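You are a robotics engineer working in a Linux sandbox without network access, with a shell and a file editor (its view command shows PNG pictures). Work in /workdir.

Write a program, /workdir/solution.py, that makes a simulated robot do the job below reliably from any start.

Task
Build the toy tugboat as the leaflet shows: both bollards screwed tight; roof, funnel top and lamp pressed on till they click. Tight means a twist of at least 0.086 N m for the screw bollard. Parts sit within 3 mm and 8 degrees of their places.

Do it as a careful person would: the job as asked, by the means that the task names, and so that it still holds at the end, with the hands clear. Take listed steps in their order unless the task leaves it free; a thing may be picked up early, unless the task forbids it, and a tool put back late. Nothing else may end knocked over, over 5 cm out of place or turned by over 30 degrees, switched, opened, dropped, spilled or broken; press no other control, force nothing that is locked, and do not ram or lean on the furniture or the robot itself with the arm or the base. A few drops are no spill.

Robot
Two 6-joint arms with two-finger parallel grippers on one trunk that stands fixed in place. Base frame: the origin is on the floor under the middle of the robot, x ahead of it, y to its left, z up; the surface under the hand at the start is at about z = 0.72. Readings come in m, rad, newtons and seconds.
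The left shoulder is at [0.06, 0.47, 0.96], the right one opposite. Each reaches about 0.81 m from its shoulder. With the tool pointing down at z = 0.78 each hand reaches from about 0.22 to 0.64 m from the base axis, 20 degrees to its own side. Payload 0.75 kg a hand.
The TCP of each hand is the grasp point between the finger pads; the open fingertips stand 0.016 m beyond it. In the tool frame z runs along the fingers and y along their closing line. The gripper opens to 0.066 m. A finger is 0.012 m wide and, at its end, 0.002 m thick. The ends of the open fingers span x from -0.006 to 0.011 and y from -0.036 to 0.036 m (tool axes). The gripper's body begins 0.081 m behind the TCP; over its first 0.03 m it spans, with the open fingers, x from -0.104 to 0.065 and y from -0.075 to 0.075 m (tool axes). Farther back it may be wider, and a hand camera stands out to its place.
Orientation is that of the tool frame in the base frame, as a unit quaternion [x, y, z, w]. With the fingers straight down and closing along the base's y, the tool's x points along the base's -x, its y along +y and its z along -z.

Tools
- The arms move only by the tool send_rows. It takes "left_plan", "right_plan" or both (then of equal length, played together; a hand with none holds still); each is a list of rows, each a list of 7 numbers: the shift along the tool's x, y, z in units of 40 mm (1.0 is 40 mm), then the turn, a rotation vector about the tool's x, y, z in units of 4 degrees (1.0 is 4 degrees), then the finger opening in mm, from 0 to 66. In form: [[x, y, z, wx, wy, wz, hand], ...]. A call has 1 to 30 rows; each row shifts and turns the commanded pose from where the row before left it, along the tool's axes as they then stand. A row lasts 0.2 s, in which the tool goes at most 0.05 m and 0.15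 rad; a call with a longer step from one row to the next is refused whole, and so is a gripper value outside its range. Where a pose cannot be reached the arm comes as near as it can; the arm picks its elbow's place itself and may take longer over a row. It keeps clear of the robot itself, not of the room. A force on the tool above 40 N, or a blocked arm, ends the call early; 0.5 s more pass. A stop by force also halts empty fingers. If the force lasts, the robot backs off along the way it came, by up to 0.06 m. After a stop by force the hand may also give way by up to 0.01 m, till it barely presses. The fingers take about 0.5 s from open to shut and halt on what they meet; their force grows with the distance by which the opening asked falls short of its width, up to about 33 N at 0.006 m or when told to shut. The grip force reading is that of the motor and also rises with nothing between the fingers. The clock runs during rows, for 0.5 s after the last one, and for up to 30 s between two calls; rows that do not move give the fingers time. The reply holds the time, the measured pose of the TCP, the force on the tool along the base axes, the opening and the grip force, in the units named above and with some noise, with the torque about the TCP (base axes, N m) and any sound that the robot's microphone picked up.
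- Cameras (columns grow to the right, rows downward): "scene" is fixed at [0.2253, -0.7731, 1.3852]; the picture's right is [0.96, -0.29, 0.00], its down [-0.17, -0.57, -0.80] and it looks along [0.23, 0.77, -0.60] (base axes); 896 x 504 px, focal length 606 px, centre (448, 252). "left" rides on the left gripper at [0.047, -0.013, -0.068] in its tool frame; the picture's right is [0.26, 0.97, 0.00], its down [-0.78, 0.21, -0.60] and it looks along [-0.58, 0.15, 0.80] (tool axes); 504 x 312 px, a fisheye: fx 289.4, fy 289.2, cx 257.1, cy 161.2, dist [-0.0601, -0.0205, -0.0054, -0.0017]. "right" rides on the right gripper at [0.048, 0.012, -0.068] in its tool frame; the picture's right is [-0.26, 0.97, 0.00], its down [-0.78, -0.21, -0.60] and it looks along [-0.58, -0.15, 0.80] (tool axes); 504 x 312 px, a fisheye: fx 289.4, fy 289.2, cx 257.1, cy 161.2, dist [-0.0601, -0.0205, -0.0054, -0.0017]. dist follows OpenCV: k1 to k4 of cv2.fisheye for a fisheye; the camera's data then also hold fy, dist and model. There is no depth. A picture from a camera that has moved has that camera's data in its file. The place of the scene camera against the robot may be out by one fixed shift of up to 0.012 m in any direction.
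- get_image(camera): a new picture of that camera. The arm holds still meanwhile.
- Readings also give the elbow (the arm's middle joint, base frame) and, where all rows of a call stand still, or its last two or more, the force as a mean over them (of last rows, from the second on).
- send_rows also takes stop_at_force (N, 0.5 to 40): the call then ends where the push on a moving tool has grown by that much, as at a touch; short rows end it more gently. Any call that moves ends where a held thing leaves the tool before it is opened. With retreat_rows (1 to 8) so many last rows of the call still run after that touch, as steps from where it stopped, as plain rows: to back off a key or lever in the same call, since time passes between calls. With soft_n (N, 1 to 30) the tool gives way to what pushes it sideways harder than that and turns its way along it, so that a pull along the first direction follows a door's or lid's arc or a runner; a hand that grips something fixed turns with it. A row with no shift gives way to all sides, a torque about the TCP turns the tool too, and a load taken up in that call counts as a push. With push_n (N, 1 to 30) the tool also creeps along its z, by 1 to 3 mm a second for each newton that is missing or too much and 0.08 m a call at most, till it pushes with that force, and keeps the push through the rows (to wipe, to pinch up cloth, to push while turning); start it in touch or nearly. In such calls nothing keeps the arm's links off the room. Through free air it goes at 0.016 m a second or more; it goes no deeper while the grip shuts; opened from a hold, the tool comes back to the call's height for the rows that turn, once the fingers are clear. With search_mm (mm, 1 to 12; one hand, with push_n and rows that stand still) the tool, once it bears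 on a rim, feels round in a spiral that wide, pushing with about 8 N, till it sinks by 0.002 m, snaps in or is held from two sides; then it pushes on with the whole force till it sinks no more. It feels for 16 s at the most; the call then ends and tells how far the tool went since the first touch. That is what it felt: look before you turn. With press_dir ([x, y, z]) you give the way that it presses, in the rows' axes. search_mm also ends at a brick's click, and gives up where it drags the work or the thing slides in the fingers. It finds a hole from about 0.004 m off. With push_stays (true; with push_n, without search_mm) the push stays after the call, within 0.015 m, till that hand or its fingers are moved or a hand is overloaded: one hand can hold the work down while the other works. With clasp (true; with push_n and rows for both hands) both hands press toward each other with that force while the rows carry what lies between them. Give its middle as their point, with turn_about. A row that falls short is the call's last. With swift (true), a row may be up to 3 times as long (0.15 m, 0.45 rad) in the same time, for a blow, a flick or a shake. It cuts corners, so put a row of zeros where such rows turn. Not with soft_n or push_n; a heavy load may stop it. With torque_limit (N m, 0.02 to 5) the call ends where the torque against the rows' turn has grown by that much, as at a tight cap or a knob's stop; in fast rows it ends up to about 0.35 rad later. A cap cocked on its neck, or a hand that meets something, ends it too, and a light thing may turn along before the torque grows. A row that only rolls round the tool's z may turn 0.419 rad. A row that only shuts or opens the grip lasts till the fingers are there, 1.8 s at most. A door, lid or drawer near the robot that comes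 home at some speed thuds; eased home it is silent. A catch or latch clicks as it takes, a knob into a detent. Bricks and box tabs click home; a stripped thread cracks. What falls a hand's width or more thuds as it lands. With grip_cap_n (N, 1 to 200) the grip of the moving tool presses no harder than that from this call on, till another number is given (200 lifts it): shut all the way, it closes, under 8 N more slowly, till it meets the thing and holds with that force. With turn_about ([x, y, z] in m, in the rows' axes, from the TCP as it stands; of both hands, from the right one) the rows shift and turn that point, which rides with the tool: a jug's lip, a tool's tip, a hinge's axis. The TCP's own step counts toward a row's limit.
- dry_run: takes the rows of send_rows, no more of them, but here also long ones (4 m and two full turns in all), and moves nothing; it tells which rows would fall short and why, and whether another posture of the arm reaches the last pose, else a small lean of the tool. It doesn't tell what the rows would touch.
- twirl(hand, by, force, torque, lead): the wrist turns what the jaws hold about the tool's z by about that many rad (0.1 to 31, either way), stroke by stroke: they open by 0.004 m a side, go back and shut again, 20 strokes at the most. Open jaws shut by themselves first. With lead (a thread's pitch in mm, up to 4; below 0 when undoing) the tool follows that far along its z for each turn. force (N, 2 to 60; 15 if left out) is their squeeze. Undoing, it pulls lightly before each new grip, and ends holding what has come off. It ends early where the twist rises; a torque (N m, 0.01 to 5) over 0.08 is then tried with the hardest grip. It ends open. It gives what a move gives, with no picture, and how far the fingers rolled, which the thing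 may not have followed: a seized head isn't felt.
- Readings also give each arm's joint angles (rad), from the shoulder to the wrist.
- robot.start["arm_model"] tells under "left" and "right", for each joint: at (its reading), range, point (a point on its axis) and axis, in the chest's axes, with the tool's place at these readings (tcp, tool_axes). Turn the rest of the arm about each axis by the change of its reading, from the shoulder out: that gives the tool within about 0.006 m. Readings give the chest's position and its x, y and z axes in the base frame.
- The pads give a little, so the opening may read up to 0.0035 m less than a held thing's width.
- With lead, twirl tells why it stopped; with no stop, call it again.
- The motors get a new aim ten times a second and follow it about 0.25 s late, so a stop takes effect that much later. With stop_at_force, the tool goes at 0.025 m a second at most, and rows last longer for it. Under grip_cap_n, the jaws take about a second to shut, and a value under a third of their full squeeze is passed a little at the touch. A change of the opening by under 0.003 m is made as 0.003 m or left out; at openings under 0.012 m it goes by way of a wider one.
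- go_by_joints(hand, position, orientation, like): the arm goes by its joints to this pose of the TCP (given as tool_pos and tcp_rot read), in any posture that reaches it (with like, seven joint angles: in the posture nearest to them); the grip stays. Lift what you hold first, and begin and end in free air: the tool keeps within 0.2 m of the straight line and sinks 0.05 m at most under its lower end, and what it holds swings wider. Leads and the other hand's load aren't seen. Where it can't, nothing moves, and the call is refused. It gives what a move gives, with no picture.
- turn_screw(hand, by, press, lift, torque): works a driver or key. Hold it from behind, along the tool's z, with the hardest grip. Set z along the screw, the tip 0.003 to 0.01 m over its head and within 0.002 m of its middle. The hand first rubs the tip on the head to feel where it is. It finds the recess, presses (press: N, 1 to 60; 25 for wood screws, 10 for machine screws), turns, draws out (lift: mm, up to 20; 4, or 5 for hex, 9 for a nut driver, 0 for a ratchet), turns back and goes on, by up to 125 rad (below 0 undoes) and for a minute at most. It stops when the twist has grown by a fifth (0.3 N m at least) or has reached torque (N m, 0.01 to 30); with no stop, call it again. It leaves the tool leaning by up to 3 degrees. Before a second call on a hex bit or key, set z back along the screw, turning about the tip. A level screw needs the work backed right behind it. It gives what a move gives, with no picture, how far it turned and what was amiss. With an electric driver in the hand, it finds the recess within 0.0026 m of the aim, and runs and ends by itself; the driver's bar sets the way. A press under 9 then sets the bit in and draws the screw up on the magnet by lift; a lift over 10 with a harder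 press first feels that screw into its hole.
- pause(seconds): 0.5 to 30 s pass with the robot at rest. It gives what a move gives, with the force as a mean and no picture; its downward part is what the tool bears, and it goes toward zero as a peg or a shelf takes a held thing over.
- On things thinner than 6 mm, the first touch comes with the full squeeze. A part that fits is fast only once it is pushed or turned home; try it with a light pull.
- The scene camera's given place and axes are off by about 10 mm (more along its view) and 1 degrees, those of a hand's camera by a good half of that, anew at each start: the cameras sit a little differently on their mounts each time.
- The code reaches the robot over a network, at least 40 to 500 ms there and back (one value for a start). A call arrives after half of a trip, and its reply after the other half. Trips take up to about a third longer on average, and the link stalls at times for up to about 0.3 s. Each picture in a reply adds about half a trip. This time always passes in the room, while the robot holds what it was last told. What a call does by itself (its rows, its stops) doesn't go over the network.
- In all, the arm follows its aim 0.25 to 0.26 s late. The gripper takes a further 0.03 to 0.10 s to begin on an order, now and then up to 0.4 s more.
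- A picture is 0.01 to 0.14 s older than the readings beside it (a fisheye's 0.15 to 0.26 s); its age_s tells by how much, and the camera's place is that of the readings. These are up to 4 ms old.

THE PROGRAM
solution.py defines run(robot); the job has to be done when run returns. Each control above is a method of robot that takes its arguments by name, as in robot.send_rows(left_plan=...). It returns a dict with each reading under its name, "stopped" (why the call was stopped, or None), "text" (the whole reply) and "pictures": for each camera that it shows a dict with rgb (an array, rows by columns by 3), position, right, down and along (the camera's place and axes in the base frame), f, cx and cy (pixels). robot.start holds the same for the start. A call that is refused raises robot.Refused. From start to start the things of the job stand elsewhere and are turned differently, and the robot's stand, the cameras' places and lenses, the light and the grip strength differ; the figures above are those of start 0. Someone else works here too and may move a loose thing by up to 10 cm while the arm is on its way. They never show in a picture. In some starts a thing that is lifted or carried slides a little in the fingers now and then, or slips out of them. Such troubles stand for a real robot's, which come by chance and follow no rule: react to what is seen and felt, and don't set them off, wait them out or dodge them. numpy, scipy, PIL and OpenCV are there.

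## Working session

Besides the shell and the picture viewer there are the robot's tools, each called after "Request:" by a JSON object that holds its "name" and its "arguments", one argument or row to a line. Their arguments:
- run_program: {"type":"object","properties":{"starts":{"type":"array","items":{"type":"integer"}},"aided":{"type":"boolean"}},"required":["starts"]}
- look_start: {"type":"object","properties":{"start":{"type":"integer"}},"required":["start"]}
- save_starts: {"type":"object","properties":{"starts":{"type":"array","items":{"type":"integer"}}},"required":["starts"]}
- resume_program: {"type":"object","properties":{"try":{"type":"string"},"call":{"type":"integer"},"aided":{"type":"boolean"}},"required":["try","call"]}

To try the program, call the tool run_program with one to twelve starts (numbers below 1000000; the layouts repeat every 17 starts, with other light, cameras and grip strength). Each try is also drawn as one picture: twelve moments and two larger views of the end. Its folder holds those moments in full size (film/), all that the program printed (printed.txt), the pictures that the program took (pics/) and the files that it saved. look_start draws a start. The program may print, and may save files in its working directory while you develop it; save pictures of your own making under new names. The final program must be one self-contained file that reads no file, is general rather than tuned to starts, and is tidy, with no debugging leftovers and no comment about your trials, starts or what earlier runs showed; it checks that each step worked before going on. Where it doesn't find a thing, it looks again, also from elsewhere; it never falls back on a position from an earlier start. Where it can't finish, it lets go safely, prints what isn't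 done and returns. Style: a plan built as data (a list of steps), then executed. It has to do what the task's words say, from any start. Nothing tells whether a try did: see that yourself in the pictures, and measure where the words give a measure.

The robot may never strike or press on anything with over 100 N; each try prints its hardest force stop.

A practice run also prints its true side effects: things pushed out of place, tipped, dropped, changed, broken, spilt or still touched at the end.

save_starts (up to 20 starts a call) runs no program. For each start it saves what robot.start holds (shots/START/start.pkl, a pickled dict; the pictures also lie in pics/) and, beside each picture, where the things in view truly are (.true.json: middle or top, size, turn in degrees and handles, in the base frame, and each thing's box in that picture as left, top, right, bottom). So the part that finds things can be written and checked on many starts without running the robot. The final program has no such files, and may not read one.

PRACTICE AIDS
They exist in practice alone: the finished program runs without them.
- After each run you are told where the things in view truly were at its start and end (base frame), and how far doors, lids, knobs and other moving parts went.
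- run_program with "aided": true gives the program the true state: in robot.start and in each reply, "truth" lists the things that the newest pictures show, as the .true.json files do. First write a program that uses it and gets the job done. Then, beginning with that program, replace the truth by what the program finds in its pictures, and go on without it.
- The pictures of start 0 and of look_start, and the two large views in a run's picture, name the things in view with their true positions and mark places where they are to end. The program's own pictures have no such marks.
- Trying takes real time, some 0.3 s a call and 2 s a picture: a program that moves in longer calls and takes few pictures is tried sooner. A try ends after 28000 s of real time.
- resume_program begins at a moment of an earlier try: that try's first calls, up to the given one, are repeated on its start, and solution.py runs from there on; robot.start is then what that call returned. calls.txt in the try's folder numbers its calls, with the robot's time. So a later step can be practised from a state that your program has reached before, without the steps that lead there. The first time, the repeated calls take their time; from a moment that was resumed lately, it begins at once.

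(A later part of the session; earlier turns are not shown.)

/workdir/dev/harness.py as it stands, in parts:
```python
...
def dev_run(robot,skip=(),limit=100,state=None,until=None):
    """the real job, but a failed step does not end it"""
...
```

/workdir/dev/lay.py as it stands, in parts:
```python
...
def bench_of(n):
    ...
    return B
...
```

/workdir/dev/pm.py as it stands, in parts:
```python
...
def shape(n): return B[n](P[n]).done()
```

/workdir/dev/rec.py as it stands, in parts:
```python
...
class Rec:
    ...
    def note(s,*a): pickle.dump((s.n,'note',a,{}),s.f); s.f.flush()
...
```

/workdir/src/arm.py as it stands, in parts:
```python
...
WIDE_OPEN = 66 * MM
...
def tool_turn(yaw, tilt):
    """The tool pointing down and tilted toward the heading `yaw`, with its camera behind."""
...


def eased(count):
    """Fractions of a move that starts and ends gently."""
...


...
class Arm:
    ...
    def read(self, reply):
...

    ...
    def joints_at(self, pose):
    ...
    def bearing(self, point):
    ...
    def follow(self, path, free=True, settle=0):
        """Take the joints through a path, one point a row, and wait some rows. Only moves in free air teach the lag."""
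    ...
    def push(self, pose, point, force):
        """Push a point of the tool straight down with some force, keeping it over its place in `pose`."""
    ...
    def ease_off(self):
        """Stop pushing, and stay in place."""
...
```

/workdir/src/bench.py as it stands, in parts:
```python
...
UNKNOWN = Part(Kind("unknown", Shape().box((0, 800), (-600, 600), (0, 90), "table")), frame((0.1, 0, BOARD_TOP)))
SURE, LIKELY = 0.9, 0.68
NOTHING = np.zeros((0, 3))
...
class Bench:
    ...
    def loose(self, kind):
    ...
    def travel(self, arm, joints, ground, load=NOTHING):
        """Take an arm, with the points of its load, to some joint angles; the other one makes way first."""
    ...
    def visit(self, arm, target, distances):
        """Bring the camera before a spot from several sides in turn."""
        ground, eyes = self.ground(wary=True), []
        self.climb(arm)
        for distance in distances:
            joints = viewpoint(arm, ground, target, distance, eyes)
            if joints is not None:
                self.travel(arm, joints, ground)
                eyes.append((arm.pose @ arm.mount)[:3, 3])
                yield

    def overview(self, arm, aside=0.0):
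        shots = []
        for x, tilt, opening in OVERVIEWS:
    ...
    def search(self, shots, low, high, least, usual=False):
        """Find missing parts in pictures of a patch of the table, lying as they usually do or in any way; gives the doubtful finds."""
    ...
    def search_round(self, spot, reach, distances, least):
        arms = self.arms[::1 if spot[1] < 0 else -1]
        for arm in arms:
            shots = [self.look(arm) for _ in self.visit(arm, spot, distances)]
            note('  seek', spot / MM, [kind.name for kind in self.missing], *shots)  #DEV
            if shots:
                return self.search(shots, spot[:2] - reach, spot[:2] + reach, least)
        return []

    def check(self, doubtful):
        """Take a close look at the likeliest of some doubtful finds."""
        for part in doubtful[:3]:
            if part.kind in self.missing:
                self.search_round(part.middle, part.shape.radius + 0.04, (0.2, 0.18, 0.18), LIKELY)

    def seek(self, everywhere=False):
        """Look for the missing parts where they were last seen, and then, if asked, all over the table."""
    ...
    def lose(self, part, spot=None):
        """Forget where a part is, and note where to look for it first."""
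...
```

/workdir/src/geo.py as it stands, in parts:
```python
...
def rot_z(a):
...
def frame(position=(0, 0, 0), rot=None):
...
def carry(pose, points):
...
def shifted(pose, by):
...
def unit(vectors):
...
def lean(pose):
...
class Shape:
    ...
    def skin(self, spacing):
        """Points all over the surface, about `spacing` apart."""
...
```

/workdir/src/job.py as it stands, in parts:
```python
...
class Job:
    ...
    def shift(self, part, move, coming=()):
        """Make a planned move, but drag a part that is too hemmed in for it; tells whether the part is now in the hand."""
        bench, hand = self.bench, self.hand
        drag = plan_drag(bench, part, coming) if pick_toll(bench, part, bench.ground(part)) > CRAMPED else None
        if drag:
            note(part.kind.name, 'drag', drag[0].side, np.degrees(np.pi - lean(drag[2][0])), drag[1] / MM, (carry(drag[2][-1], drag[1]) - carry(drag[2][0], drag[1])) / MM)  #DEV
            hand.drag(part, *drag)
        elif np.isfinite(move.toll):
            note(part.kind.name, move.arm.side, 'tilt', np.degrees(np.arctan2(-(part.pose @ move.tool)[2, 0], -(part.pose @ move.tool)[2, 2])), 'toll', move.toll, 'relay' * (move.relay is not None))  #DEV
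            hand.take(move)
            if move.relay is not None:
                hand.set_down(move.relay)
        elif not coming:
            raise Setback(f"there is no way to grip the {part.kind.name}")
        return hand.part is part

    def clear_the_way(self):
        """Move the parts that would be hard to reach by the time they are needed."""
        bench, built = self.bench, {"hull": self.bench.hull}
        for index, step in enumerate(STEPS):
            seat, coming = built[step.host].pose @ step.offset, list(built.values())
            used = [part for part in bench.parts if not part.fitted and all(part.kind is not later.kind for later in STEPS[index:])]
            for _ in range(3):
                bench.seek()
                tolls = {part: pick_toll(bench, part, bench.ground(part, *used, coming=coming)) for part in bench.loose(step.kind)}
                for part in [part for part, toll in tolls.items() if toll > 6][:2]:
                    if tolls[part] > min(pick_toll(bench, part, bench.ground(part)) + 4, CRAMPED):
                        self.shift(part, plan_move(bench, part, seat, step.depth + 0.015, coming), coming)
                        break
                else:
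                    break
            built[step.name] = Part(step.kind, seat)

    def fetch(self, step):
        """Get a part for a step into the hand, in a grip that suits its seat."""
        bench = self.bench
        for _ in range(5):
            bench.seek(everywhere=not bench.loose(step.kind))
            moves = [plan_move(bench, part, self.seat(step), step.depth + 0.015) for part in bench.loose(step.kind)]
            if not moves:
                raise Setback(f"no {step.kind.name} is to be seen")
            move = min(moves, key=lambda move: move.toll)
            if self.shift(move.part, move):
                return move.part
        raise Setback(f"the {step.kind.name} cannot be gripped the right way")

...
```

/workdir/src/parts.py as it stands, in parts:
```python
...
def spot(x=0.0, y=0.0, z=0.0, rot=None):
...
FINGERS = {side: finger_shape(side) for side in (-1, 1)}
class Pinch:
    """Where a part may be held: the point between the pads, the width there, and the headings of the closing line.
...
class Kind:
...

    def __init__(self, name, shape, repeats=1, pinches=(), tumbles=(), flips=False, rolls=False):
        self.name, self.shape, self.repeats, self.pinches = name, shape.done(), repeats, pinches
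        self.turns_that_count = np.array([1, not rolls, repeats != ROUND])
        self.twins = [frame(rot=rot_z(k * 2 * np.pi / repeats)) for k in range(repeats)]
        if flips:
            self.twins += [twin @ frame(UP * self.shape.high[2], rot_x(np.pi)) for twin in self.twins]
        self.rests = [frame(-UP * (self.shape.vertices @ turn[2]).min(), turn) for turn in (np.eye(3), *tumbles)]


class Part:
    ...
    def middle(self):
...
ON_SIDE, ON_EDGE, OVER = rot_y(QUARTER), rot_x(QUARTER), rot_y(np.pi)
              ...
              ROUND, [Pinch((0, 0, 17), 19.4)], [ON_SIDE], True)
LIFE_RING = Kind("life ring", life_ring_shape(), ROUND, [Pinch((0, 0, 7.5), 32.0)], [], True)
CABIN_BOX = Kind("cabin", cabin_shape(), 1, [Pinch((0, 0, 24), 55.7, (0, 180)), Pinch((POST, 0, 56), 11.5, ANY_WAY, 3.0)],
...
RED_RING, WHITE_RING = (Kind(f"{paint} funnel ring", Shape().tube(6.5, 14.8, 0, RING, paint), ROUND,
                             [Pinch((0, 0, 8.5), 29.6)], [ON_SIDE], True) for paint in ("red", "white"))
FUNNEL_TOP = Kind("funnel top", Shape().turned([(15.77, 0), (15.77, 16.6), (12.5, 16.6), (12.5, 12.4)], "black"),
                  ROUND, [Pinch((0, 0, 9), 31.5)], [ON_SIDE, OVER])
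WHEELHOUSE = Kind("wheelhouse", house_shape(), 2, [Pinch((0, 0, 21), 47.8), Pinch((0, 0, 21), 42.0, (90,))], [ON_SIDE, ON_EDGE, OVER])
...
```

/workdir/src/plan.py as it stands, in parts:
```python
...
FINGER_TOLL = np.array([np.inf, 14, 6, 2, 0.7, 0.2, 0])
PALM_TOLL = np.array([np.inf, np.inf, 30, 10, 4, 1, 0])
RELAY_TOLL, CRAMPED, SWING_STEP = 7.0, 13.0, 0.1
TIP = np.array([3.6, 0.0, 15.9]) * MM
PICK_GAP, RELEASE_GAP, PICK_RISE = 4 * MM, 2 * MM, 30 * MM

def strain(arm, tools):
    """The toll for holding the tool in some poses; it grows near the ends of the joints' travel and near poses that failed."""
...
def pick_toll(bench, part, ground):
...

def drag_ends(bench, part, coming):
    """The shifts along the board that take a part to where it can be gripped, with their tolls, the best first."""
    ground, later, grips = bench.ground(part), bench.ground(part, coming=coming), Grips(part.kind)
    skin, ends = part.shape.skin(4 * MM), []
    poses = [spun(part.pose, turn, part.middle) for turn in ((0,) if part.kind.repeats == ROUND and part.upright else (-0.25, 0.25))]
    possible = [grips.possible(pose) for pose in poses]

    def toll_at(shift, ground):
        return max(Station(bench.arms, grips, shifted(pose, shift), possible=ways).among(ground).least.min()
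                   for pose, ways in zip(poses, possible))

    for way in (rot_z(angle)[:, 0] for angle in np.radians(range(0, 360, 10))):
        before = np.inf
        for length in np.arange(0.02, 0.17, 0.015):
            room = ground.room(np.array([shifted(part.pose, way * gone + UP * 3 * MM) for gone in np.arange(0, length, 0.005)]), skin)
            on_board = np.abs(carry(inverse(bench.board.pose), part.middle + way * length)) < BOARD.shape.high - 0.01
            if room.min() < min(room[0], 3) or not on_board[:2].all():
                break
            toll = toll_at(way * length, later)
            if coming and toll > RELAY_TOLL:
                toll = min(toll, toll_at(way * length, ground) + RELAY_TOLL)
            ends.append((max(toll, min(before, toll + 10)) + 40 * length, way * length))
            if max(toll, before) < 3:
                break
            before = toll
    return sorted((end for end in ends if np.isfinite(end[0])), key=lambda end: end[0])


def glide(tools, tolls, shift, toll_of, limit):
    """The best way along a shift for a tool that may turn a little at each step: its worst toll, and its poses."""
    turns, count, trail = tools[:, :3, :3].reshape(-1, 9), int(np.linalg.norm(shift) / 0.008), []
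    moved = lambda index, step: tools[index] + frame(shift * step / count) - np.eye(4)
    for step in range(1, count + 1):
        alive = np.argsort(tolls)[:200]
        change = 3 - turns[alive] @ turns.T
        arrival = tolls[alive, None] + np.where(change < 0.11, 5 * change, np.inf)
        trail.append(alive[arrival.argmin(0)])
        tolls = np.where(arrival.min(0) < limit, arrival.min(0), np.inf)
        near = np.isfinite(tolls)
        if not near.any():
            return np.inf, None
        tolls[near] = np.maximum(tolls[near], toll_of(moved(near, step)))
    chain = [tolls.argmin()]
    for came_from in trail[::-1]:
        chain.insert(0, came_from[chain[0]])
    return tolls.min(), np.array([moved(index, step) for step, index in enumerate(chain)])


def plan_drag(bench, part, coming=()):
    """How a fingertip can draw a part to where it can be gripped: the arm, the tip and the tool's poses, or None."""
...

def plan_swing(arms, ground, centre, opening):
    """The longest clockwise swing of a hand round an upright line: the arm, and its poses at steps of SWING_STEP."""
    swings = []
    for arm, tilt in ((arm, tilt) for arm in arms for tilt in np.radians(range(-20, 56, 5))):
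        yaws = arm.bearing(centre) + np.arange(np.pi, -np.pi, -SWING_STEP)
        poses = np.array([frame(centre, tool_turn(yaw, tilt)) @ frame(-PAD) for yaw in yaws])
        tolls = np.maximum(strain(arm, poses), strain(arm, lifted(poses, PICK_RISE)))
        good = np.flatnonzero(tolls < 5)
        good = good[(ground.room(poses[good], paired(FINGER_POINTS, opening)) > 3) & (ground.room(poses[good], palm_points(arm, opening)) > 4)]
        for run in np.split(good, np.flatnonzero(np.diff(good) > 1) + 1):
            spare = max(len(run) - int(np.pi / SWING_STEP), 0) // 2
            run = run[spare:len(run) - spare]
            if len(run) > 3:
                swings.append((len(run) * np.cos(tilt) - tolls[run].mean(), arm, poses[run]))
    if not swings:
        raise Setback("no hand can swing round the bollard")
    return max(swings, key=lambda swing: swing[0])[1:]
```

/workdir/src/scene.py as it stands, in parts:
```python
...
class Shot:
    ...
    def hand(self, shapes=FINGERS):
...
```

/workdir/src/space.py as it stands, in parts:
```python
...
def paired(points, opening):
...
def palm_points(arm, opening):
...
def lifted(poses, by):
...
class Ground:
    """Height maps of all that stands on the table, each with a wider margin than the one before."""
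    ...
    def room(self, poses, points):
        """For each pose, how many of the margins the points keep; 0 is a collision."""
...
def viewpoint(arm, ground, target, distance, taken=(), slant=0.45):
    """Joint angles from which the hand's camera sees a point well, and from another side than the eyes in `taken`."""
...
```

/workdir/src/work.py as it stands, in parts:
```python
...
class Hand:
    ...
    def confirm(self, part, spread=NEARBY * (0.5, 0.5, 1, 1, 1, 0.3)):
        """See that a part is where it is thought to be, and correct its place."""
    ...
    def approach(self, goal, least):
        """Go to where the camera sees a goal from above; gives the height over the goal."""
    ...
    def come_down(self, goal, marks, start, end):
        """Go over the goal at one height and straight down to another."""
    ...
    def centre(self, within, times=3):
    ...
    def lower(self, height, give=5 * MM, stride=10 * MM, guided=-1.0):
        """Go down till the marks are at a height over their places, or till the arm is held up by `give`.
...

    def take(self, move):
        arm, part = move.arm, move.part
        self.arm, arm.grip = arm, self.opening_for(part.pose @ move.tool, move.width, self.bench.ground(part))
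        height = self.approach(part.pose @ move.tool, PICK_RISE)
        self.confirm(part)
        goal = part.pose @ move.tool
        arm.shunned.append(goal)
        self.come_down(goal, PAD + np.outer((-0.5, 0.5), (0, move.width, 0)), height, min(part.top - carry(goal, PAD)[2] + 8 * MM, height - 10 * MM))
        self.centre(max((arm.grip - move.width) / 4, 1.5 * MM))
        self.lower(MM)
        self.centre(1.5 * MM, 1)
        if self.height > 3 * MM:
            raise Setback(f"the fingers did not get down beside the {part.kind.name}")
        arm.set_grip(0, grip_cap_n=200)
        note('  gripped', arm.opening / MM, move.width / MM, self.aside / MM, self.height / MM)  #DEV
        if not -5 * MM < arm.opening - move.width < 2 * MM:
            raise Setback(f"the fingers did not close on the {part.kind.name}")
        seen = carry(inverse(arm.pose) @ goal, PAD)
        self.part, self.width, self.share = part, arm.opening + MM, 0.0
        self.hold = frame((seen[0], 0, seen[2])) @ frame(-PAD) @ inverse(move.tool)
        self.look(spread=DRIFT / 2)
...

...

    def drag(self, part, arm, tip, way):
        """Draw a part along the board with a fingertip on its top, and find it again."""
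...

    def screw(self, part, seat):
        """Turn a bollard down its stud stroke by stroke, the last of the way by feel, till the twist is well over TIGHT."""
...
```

```bash
cd /workdir; python3 - <<'EOF'
p='src/plan.py'; s=open(p).read()
a=s.index('def glide('); b=s.index('def plan_swing(')
new='''class Stroke:
    """The best way for a fingertip to push a part a little way along the board, or to draw it by its hollow."""

    def __init__(self, arms, ground, part, shift):
        self.part, self.shift, self.toll = part, shift, np.inf
        self.ground, self.alone = ground, Ground([part], floor=-1, corner=part.middle[:2] - 0.17, size=(340, 340))
        way, top = unit(shift), np.append(part.middle[:2], part.top)
        rear = top + way * (((carry(part.pose, part.shape.vertices) - top) @ way).min() - 3 * MM)
        for arm, side in ((arm, side) for side in (0, -1, 1) for arm in arms):
            opening = abs(side) * WIDE_OPEN
            ends = paired(FINGER_END, opening)
            ends, turns = ends[ends[:, 1] * side >= 0], rot_z(arm.bearing(top)) @ PUSH_TURNS
            placed = ends @ turns.transpose(0, 2, 1)
            rise = placed[..., 2] - placed[..., 2].min(1, keepdims=True)
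            tips = ends[np.where(rise < PUSH_DEPTH, placed @ way, -1).argmax(1)]
            self.weigh(arm, opening, turns, tips, rear - UP * PUSH_DEPTH, placed, 0.0)
            if part.kind.hollow and part.upright:
                tips = (rise < 3 * MM) @ ends / (rise < 3 * MM).sum(1, keepdims=True)
                fits = (np.linalg.norm(ends - tips[:, None], axis=2) * (rise < 3 * MM)).max(1) < part.kind.hollow - 2 * MM
                self.weigh(arm, opening, turns[fits], tips[fits], top - UP * PUSH_DEPTH, placed[fits], HOOK_TOLL)

    def weigh(self, arm, opening, turns, tips, spot, placed, extra):
        """Try turns of the tool, each with its tip over a spot and its lowest point as low as that."""
        tools = np.tile(np.eye(4), (len(turns), 1, 1))
        tools[:, :3, :3], tools[:, :2, 3] = turns, (spot - (turns @ tips[..., None])[..., 0])[:, :2]
        tools[:, 2, 3] = spot[2] - placed[..., 2].min(1)
        tolls, fingers = np.zeros(len(tools)), paired(FINGER_POINTS, opening)
        for poses in (tools, tools + frame(self.shift) - np.eye(4)):
            toll = np.maximum(strain(arm, poses), strain(arm, lifted(poses, PICK_RISE))) + extra + (opening > 0)
            for table, points in ((FINGER_TOLL, fingers), (PALM_TOLL, palm_points(arm, opening))):
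                some = np.maximum(toll, tolls) < self.toll
                toll[some] += table[self.ground.room(poses[some], points)]
            tolls = np.maximum(tolls, toll)
        some = np.flatnonzero(tolls < self.toll)
        some = some[self.alone.room(lifted(tools[some], PUSH_DEPTH + MM if extra else 0.0), fingers) > 0]
        if len(some):
            best = some[tolls[some].argmin()]
            self.toll, self.arm, self.opening, self.tool, self.tip = tolls[best], arm, opening, tools[best], tips[best]


def plan_push(bench, part, coming=()):
    """The first of the strokes that take a part to where it can be gripped, or None."""
    ground, best = bench.ground(part), (np.inf, None)
    for end_toll, shift in push_ends(bench, part, coming)[:8]:
        count, strokes = int(np.linalg.norm(shift) / STROKE) + 1, []
        for done in range(count):
            strokes.append(Stroke(bench.arms, ground, Part(part.kind, shifted(part.pose, shift * done / count)), shift / count))
            if strokes[-1].toll + end_toll > best[0] - 0.5:
                break
        else:
            best = end_toll + max(stroke.toll for stroke in strokes), strokes[0]
    return best[1]


'''
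s=s[:a]+new+s[b:]
s=s.replace('def drag_ends(','def push_ends(')
s=s.replace('''RELAY_TOLL, CRAMPED, SWING_STEP = 7.0, 13.0, 0.1
TIP = np.array([3.6, 0.0, 15.9]) * MM
''','''RELAY_TOLL, HOOK_TOLL, CRAMPED, SWING_STEP = 7.0, 4.0, 10.0, 0.1
STROKE, PUSH_DEPTH = 42 * MM, 5 * MM
FINGER_END = FINGERS[1].skin(2 * MM)
FINGER_END = FINGER_END[FINGER_END[:, 2] > 2 * MM]
PUSH_TURNS = np.array([tool_turn(yaw, tilt) @ rot_z(roll) for yaw in np.radians(range(-70, 71, 10))
                       for tilt in np.radians(range(0, 66, 5)) for roll in np.radians(range(-180, 180, 15))])
''')
open(p,'w').write(s)

p='src/parts.py'; s=open(p).read()
s=s.replace('''tumbles=(), flips=False, rolls=False):
        self.name, self.shape, self.repeats, self.pinches = name, shape.done(), repeats, pinches''','''tumbles=(), flips=False, rolls=False, hollow=0.0):
        self.name, self.shape, self.repeats, self.pinches, self.hollow = name, shape.done(), repeats, pinches, hollow * MM''')
s=s.replace('''[Pinch((0, 0, 7.5), 32.0)], [], True)''','''[Pinch((0, 0, 7.5), 32.0)], [], True, hollow=8.0)''')
s=s.replace('''[Pinch((0, 0, 8.5), 29.6)], [ON_SIDE], True) for''','''[Pinch((0, 0, 8.5), 29.6)], [ON_SIDE], True, hollow=6.5) for''')
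s=s.replace('''[Pinch((0, 0, 9), 31.5)], [ON_SIDE, OVER])''','''[Pinch((0, 0, 9), 31.5)], [ON_SIDE, OVER], hollow=12.5)''')
open(p,'w').write(s)

p='src/work.py'; s=open(p).read()
a=s.index('    def drag('); b=s.index('    def screw(')
new='''    def push(self, part, stroke):
        """Move a part along the board with a fingertip, without bearing down on it, and find it again."""
        self.arm, stroke.arm.grip, before = stroke.arm, stroke.opening, part.middle
        height = self.approach(stroke.tool, PICK_RISE)
        self.confirm(part)
        self.come_down(shifted(stroke.tool, part.middle - before), stroke.tip[None], height, PUSH_DEPTH + 8 * MM)
        self.centre(1.2 * MM)
        self.lower(0.0, 3 * MM, 5 * MM)
        self.arm.ease_off()
        start = lifted(self.goal, max(self.height, 0))
        path = self.arm.joints_at(np.array([shifted(start, stroke.shift * part) for part in eased(7)]))
        if np.isfinite(path).all():
            self.arm.follow(path, free=False)
        note('  pushed', start[2, 3] / MM - self.goal[2, 3] / MM, (self.arm.pose - shifted(self.goal, stroke.shift))[:3, 3] / MM, self.arm.force)  #DEV
        self.bench.lose(part, part.middle + stroke.shift)
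        self.rise(PICK_RISE)
        self.bench.seek()

'''
s=s[:a]+new+s[b:]
open(p,'w').write(s)

p='src/job.py'; s=open(p).read()
a=s.index('        drag = plan_drag('); b=s.index('        elif np.isfinite(move.toll):')
s=s[:a]+'''        stroke = plan_push(bench, part, coming) if pick_toll(bench, part, bench.ground(part)) > CRAMPED else None
        if stroke:
            note(part.kind.name, 'push', stroke.arm.side, np.degrees(np.pi - lean(stroke.tool)), stroke.tip / MM, stroke.shift / MM, 'toll', stroke.toll, 'at', (carry(stroke.tool, stroke.tip) - part.middle) / MM)  #DEV
            hand.push(part, stroke)
'''+s[b:]
s=s.replace("but drag a part that","but push a part that")
s=s.replace("            for _ in range(3):\n                bench.seek()\n","            for _ in range(9):\n                bench.seek()\n")
s=s.replace("        for _ in range(5):\n            bench.seek(everywhere","        for _ in range(8):\n            bench.seek(everywhere")
open(p,'w').write(s)

p='dev/t24.py'; s=open(p).read()
a=s.index('    def drag('); b=s.index('    def take(')
s=s[:a]+'''    def push(s,part,k): s.out.append(f'PUSH {part.kind.name} {k.arm.side[0]}{np.degrees(np.pi-lean(k.tool)):.0f} y{k.tip[1]*1000:.0f} toll {k.toll:.1f} off {np.linalg.norm((carry(k.tool,k.tip)-part.middle)[:2])*1000:.0f} {(k.shift[:2]*1000).round()}'); part.pose=shifted(part.pose,k.shift)
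'''+s[b:]
open(p,'w').write(s)
EOF
cd dev; (python3 t24.py 5 6 12 &  python3 t24.py 13 15 16; wait)
```

```text
5 [ 0.46 -0.13] 28 PUSH ballast weight r35 y2 toll 2.2 off 19 [-7. 39.]; |13s|; ballast weight:l40(12)>; bollard:l0(8)>
13 [0.46 0.02] 47 PUSH red funnel ring l35 y-2 toll 2.6 off 18 [ -0. -40.]; PUSH red funnel ring r30 y-5 toll 1.5 off 18 [-12. -33.]; |29s|; pennant:r-25(9)>; lamp:r-30(18)*>
15 [ 0.46 -0.03] 37 PUSH red funnel ring r40 y-35 toll 2.0 off 18 [ 6. 36.]; red funnel ring:l20(14)>; |26s|
6 [0.51 0.07] 58 PUSH red funnel ring l45 y38 toll 4.5 off 18 [ 0. 42.]; PUSH red funnel ring l30 y5 toll 2.3 off 18 [ 7. 39.]; red funnel ring:l20(9)>; PUSH funnel top r45 y1 toll 8.8 off 0 [ -6. -32.]; funnel top:r40(14)>; |45s|; cabin:r-15(8)>; wheelhouse:r-45(6)*Traceback (most recent call last):
  File "/workdir/dev/t24.py", line 13, in <module>
    J.clear_the_way(); out.append(f'|{time.time()-t:.0f}s|')
    ~~~~~~~~~~~~~~~^^
  File "/workdir/src/job.py", line 65, in clear_the_way
    self.shift(part, plan_move(bench, part, seat, step.depth + 0.015, coming), coming)
    ~~~~~~~~~~^^^^^^^^^^^^^^^^^^^^^^^^^^^^^^^^^^^^^^^^^^^^^^^^^^^^^^^^^^^^^^^^^^^^^^^^
  File "/workdir/src/job.py", line 43, in shift
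    note(part.kind.name, 'push', stroke.arm.side, np.degrees(np.pi - lean(stroke.tool)), stroke.tip / MM, stroke.shift / MM, 'toll', stroke.toll, 'at', (carry(stroke.tool, stroke.tip) - part.middle) / MM)  #DEV
                                 ^^^^^^^^^^
AttributeError: 'Stroke' object has no attribute 'arm'
Traceback (most recent call last):
  File "/workdir/dev/t24.py", line 13, in <module>
    J.clear_the_way(); out.append(f'|{time.time()-t:.0f}s|')
    ~~~~~~~~~~~~~~~^^
  File "/workdir/src/job.py", line 65, in clear_the_way
    self.shift(part, plan_move(bench, part, seat, step.depth + 0.015, coming), coming)
    ~~~~~~~~~~^^^^^^^^^^^^^^^^^^^^^^^^^^^^^^^^^^^^^^^^^^^^^^^^^^^^^^^^^^^^^^^^^^^^^^^^
  File "/workdir/src/job.py", line 43, in shift
    note(part.kind.name, 'push', stroke.arm.side, np.degrees(np.pi - lean(stroke.tool)), stroke.tip / MM, stroke.shift / MM, 'toll', stroke.toll, 'at', (carry(stroke.tool, stroke.tip) - part.middle) / MM)  #DEV
                                 ^^^^^^^^^^
AttributeError: 'Stroke' object has no attribute 'arm'
```

```bash
cd /workdir; python3 - <<'EOF'
p='src/plan.py'; s=open(p).read()
s=s.replace('''    def __init__(self, arms, ground, part, shift):
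        self.part, self.shift, self.toll = part, shift, np.inf
''','''    def __init__(self, arms, ground, part, shift, limit):
        self.shift, self.toll, self.arm = shift, limit, None
''')
s=s.replace('''            strokes.append(Stroke(bench.arms, ground, Part(part.kind, shifted(part.pose, shift * done / count)), shift / count))
            if strokes[-1].toll + end_toll > best[0] - 0.5:
                break
''','''            there = Part(part.kind, shifted(part.pose, shift * done / count))
            strokes.append(Stroke(bench.arms, ground, there, shift / count, best[0] - end_toll - 0.5))
            if strokes[-1].arm is None:
                break
''')
open(p,'w').write(s)
EOF
cd dev; (python3 t24.py 12 6 &  python3 t24.py 16 15; wait)
```

```text
12 [ 0.57 -0.03] 120 |93s|; ballast weight:l10(11)>; deck:r35(9); bollard:l-0(8)>; barrel:l0(8)>; cabin:r25(12)>; FAIL there is no way to grip the funnel top
6 [0.51 0.07] 61 PUSH red funnel ring l45 y38 toll 4.5 off 18 [ 0. 42.]; PUSH red funnel ring l30 y5 toll 2.3 off 18 [ 7. 39.]; red funnel ring:l20(9)>; PUSH funnel top r45 y1 toll 8.8 off 0 [ -6. -32.]; funnel top:r40(14)>; |45s|; cabin:r-15(8)>; wheelhouse:r-45(6)*
16 [0.51 0.02] 205 |188s|; FAIL there is no way to grip the red funnel ring
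15 [ 0.46 -0.03] 30 PUSH red funnel ring r40 y-35 toll 2.0 off 18 [ 6. 36.]; red funnel ring:l20(14)>; |18s|
```

```bash
cd /workdir/dev; cat > t50.py <<'EOF'
from lay import *
import plan
for n,kind in ((12,FUNNEL_TOP),(16,RED_RING)):
    B=bench_of(n); p=max(B.loose(kind),key=lambda p:pick_toll(B,p,B.ground(p))); g=B.ground(p)
    for depth in (5,3.5):
      plan.PUSH_DEPTH=depth*MM
      for ang in (-80,-90,-110):
        u=rot_z(np.radians(ang))[:,0]; out=[]
        for done,L in ((0,1),(0,15),(0,30),(15,15),(30,15),(30,30),(45,30)):
            t=time.time(); k=Stroke(B.arms,g,Part(kind,shifted(p.pose,u*done*MM)),u*L*MM,np.inf)
            out.append(f'{done}+{L}: '+(f'{k.toll:.1f} {k.arm.side[0]}{np.degrees(np.pi-lean(k.tool)):.0f} off{np.linalg.norm((carry(k.tool,k.tip)-p.middle-u*done*MM)[:2])*1000:.0f}' if k.arm else '-'))
        print(n,depth,ang,out,round(time.time()-t,1))
EOF
python3 t50.py
```

```text
12 5 -80 ['0+1: -', '0+15: -', '0+30: -', '15+15: 13.6 r45 off0', '30+15: 9.9 r45 off0', '30+30: 9.1 r40 off0', '45+30: 7.0 r40 off0'] 0.9
12 5 -90 ['0+1: -', '0+15: -', '0+30: -', '15+15: 13.9 r40 off0', '30+15: 9.5 r55 off0', '30+30: 9.1 r60 off0', '45+30: 6.4 r40 off0'] 0.7
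12 5 -110 ['0+1: -', '0+15: -', '0+30: -', '15+15: 10.1 r45 off0', '30+15: 7.9 r40 off0', '30+30: 7.6 r35 off0', '45+30: 6.8 r45 off19'] 0.9
12 3.5 -80 ['0+1: 21.1 r65 off0', '0+15: -', '0+30: -', '15+15: 13.4 r45 off0', '30+15: 8.6 r50 off0', '30+30: 7.4 r45 off0', '45+30: 6.7 r40 off0'] 0.8
12 3.5 -90 ['0+1: 21.1 r65 off0', '0+15: -', '0+30: -', '15+15: 10.7 r40 off0', '30+15: 9.1 r55 off0', '30+30: 8.8 r50 off0', '45+30: 6.3 r40 off0'] 1.1
12 3.5 -110 ['0+1: 21.1 r65 off0', '0+15: -', '0+30: -', '15+15: 8.9 r40 off0', '30+15: 7.5 r35 off0', '30+30: 7.6 r35 off0', '45+30: 3.9 r40 off19'] 0.9
16 5 -80 ['0+1: -', '0+15: -', '0+30: -', '15+15: 9.6 r50 off18', '30+15: 5.1 r35 off18', '30+30: 5.2 r35 off18', '45+30: 2.9 r35 off18'] 0.6
16 5 -90 ['0+1: -', '0+15: -', '0+30: -', '15+15: 7.3 r45 off18', '30+15: 5.5 r45 off18', '30+30: 5.6 r50 off18', '45+30: 3.3 r40 off18'] 0.6
16 5 -110 ['0+1: 51.0 l55 off18', '0+15: -', '0+30: -', '15+15: 9.0 r45 off18', '30+15: 5.0 r35 off18', '30+30: 5.8 r45 off18', '45+30: 3.6 r40 off18'] 0.6
16 3.5 -80 ['0+1: 11.3 r50 off18', '0+15: 11.3 r50 off18', '0+30: 14.1 r50 off18', '15+15: 6.2 r45 off18', '30+15: 4.6 r45 off18', '30+30: 4.6 r45 off18', '45+30: 3.8 r40 off18'] 0.7
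16 3.5 -90 ['0+1: 16.5 r45 off18', '0+15: 16.5 r45 off18', '0+30: -', '15+15: 6.0 r45 off18', '30+15: 4.1 r40 off18', '30+30: 4.2 r45 off18', '45+30: 3.1 r40 off18'] 0.6
16 3.5 -110 ['0+1: 9.2 r50 off18', '0+15: 9.2 r50 off18', '0+30: -', '15+15: 5.9 r40 off18', '30+15: 3.8 r40 off18', '30+30: 4.8 r45 off18', '45+30: 3.4 r30 off18'] 0.7
```

```bash
cd /workdir; python3 - <<'EOF'
p='src/plan.py'; s=open(p).read()
a=s.index('class Stroke:'); b=s.index('def plan_swing(')
new='''class Stroke:
    """The best way for a fingertip to push a part a little way along the board, or to draw it by its hollow."""

    def __init__(self, arms, ground, part, shift, depth, limit):
        self.shift, self.depth, self.toll, self.arm = shift, depth, limit, None
        self.ground, self.alone = ground, Ground([part], floor=-1, corner=part.middle[:2] - 0.17, size=(340, 340))
        way, middle = unit(shift), np.append(part.middle[:2], part.top - depth)
        rear = middle + way * (((carry(part.pose, part.shape.vertices) - middle) @ way).min() - 2.5 * MM)
        for arm, side in ((arm, side) for side in (0, -1, 1) for arm in arms):
            opening = abs(side) * WIDE_OPEN
            ends = paired(FINGER_END, opening)
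            ends, turns = ends[ends[:, 1] * side >= 0], rot_z(arm.bearing(middle)) @ PUSH_TURNS
            placed = ends @ turns.transpose(0, 2, 1)
            lowest = placed[..., 2].min(1)
            rise = placed[..., 2] - lowest[:, None]
            tips = ends[np.where(rise < depth, placed @ way, -1).argmax(1)]
            self.weigh(arm, opening, turns, tips, rear - np.outer(lowest, UP), 0.0)
            if part.kind.hollow and part.upright:
                tips = (rise < 2.5 * MM) @ ends / (rise < 2.5 * MM).sum(1, keepdims=True)
                spare = part.kind.hollow - 2 * MM - (np.linalg.norm(ends - tips[:, None], axis=2) * (rise < 2.5 * MM)).max(1)
                spots = middle + np.outer(spare, way) - np.outer(lowest, UP)
                self.weigh(arm, opening, turns[spare > 0], tips[spare > 0], spots[spare > 0], HOOK_TOLL)

    def weigh(self, arm, opening, turns, tips, spots, extra):
        """Try turns of the tool, each with a tip over a spot and the tool's origin at the height of that spot."""
        tools = np.tile(np.eye(4), (len(turns), 1, 1))
        tools[:, :3, :3], tools[:, :3, 3] = turns, spots - (turns @ tips[..., None])[..., 0] * (1, 1, 0)
        tolls, fingers = np.zeros(len(tools)), paired(FINGER_POINTS, opening)
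        for poses in (tools, tools + frame(self.shift) - np.eye(4)):
            toll = np.maximum(strain(arm, poses), strain(arm, lifted(poses, PICK_RISE))) + extra + (opening > 0)
            for table, points in ((FINGER_TOLL, fingers), (PALM_TOLL, palm_points(arm, opening))):
                some = np.maximum(toll, tolls) < self.toll
                toll[some] += table[self.ground.room(poses[some], points)]
            tolls = np.maximum(tolls, toll)
        some = np.flatnonzero(tolls < self.toll)
        some = some[self.alone.room(lifted(tools[some], (self.depth + MM) * (extra > 0)), fingers) > 0]
        if len(some):
            best = some[tolls[some].argmin()]
            self.toll, self.arm, self.opening, self.tool, self.tip = tolls[best], arm, opening, tools[best], tips[best]


def plan_push(bench, part, coming=()):
    """The first of the strokes that take a part to where it can be gripped, or None."""
    ground, ends, best = bench.ground(part), push_ends(bench, part, coming), (np.inf, None)
    for first, depth, extra in STROKES:
        for end_toll, shift in ends[:8]:
            length, strokes = np.linalg.norm(shift), []
            stops = np.array([0, *np.linspace(min(first, length), length, int(max(length - first, 0) / STROKES[0][0] + 1.9))]) / length
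            for start, stop in zip(stops, stops[1:]):
                there = Part(part.kind, shifted(part.pose, shift * start))
                strokes.append(Stroke(bench.arms, ground, there, shift * (stop - start), depth, best[0] - end_toll - extra - 0.5))
                if strokes[-1].arm is None:
                    break
            else:
                best = end_toll + extra + max(stroke.toll for stroke in strokes), strokes[0]
    return best[1]


'''
s=s[:a]+new+s[b:]
s=s.replace("STROKE, PUSH_DEPTH = 42 * MM, 5 * MM\n","STROKES = ((40 * MM, 5 * MM, 0.0), (22 * MM, 3.3 * MM, 4.0))\n")
open(p,'w').write(s)
p='src/work.py'; s=open(p).read()
s=s.replace("height, PUSH_DEPTH + 8 * MM)","height, stroke.depth + 8 * MM)")
open(p,'w').write(s)
EOF
cd dev; (python3 t24.py 12 6 5 &  python3 t24.py 16 15 13; wait)
```

```text
16 [0.51 0.02] 59 PUSH red funnel ring r45 y-38 toll 11.9 off 17 [ -0. -22.]; PUSH red funnel ring r45 y-40 toll 7.1 off 17 [  7. -39.]; |44s|
12 [ 0.57 -0.03] 74 PUSH funnel top r40 y34 toll 21.2 off 6 [ -4. -22.]; PUSH funnel top r50 y-35 toll 9.0 off 3 [ -0. -40.]; PUSH funnel top r30 y-33 toll 3.7 off 18 [ -6. -34.]; |57s|; ballast weight:l10(11)>; deck:r35(9); bollard:l-0(8)>; barrel:l0(8)>; cabin:r25(12)>
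15 [ 0.46 -0.03] 40 PUSH red funnel ring r40 y-35 toll 2.1 off 17 [ 7. 39.]; red funnel ring:l20(12)>; |25s|
6 [0.51 0.07] 71 PUSH red funnel ring l45 y38 toll 4.5 off 17 [ 0. 40.]; PUSH red funnel ring l30 y5 toll 2.3 off 17 [ 7. 39.]; red funnel ring:l20(9)>; PUSH funnel top r40 y-1 toll 7.6 off 4 [ -7. -39.]; |57s|; cabin:r-15(8)>; wheelhouse:r-45(6)*
13 [0.46 0.02] 54 PUSH red funnel ring l35 y-2 toll 2.7 off 17 [ -0. -40.]; PUSH red funnel ring r30 y-5 toll 1.4 off 17 [-12. -33.]; |40s|; pennant:r-25(9)>; lamp:r-30(18)*>
5 [ 0.46 -0.13] 23 PUSH ballast weight r30 y2 toll 2.1 off 19 [-7. 39.]; |10s|; ballast weight:l40(12)>; bollard:l0(8)>
```

```bash
cd /workdir; python3 - <<'EOF'
p='src/bench.py'; s=open(p).read()
s=s.replace('''        for distance in distances:
            joints = viewpoint(arm, ground, target, distance, eyes)
            if joints is not None:
                self.travel(arm, joints, ground)
                eyes.append((arm.pose @ arm.mount)[:3, 3])
                yield
''','''        for distance in distances:
            for further in (0.0, 0.04, 0.08, 0.13):
                joints = viewpoint(arm, ground, target, distance + further, eyes)
                if joints is not None:
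                    self.travel(arm, joints, ground)
                    eyes.append((arm.pose @ arm.mount)[:3, 3])
                    yield
                    break
''')
s=s.replace('''            if shots:
                return self.search(''','''            if len(shots) > 1:
                return self.search(''')
s=s.replace("(0.2, 0.18, 0.18), LIKELY)","(0.2, 0.18, 0.18), FAIR)")
s=s.replace("SURE, LIKELY = 0.9, 0.68","SURE, FAIR, LIKELY = 0.9, 0.78, 0.68")
open(p,'w').write(s)
EOF
cat > solution.py <<'EOF'
import sys; sys.path[:0]=['/workdir/src','/workdir/dev']
from harness import *
def run(robot):
    jobmod.TRIES=3
    dev_run(robot,until='starboard life ring',limit=35)
EOF
```

```text
(no output)
```

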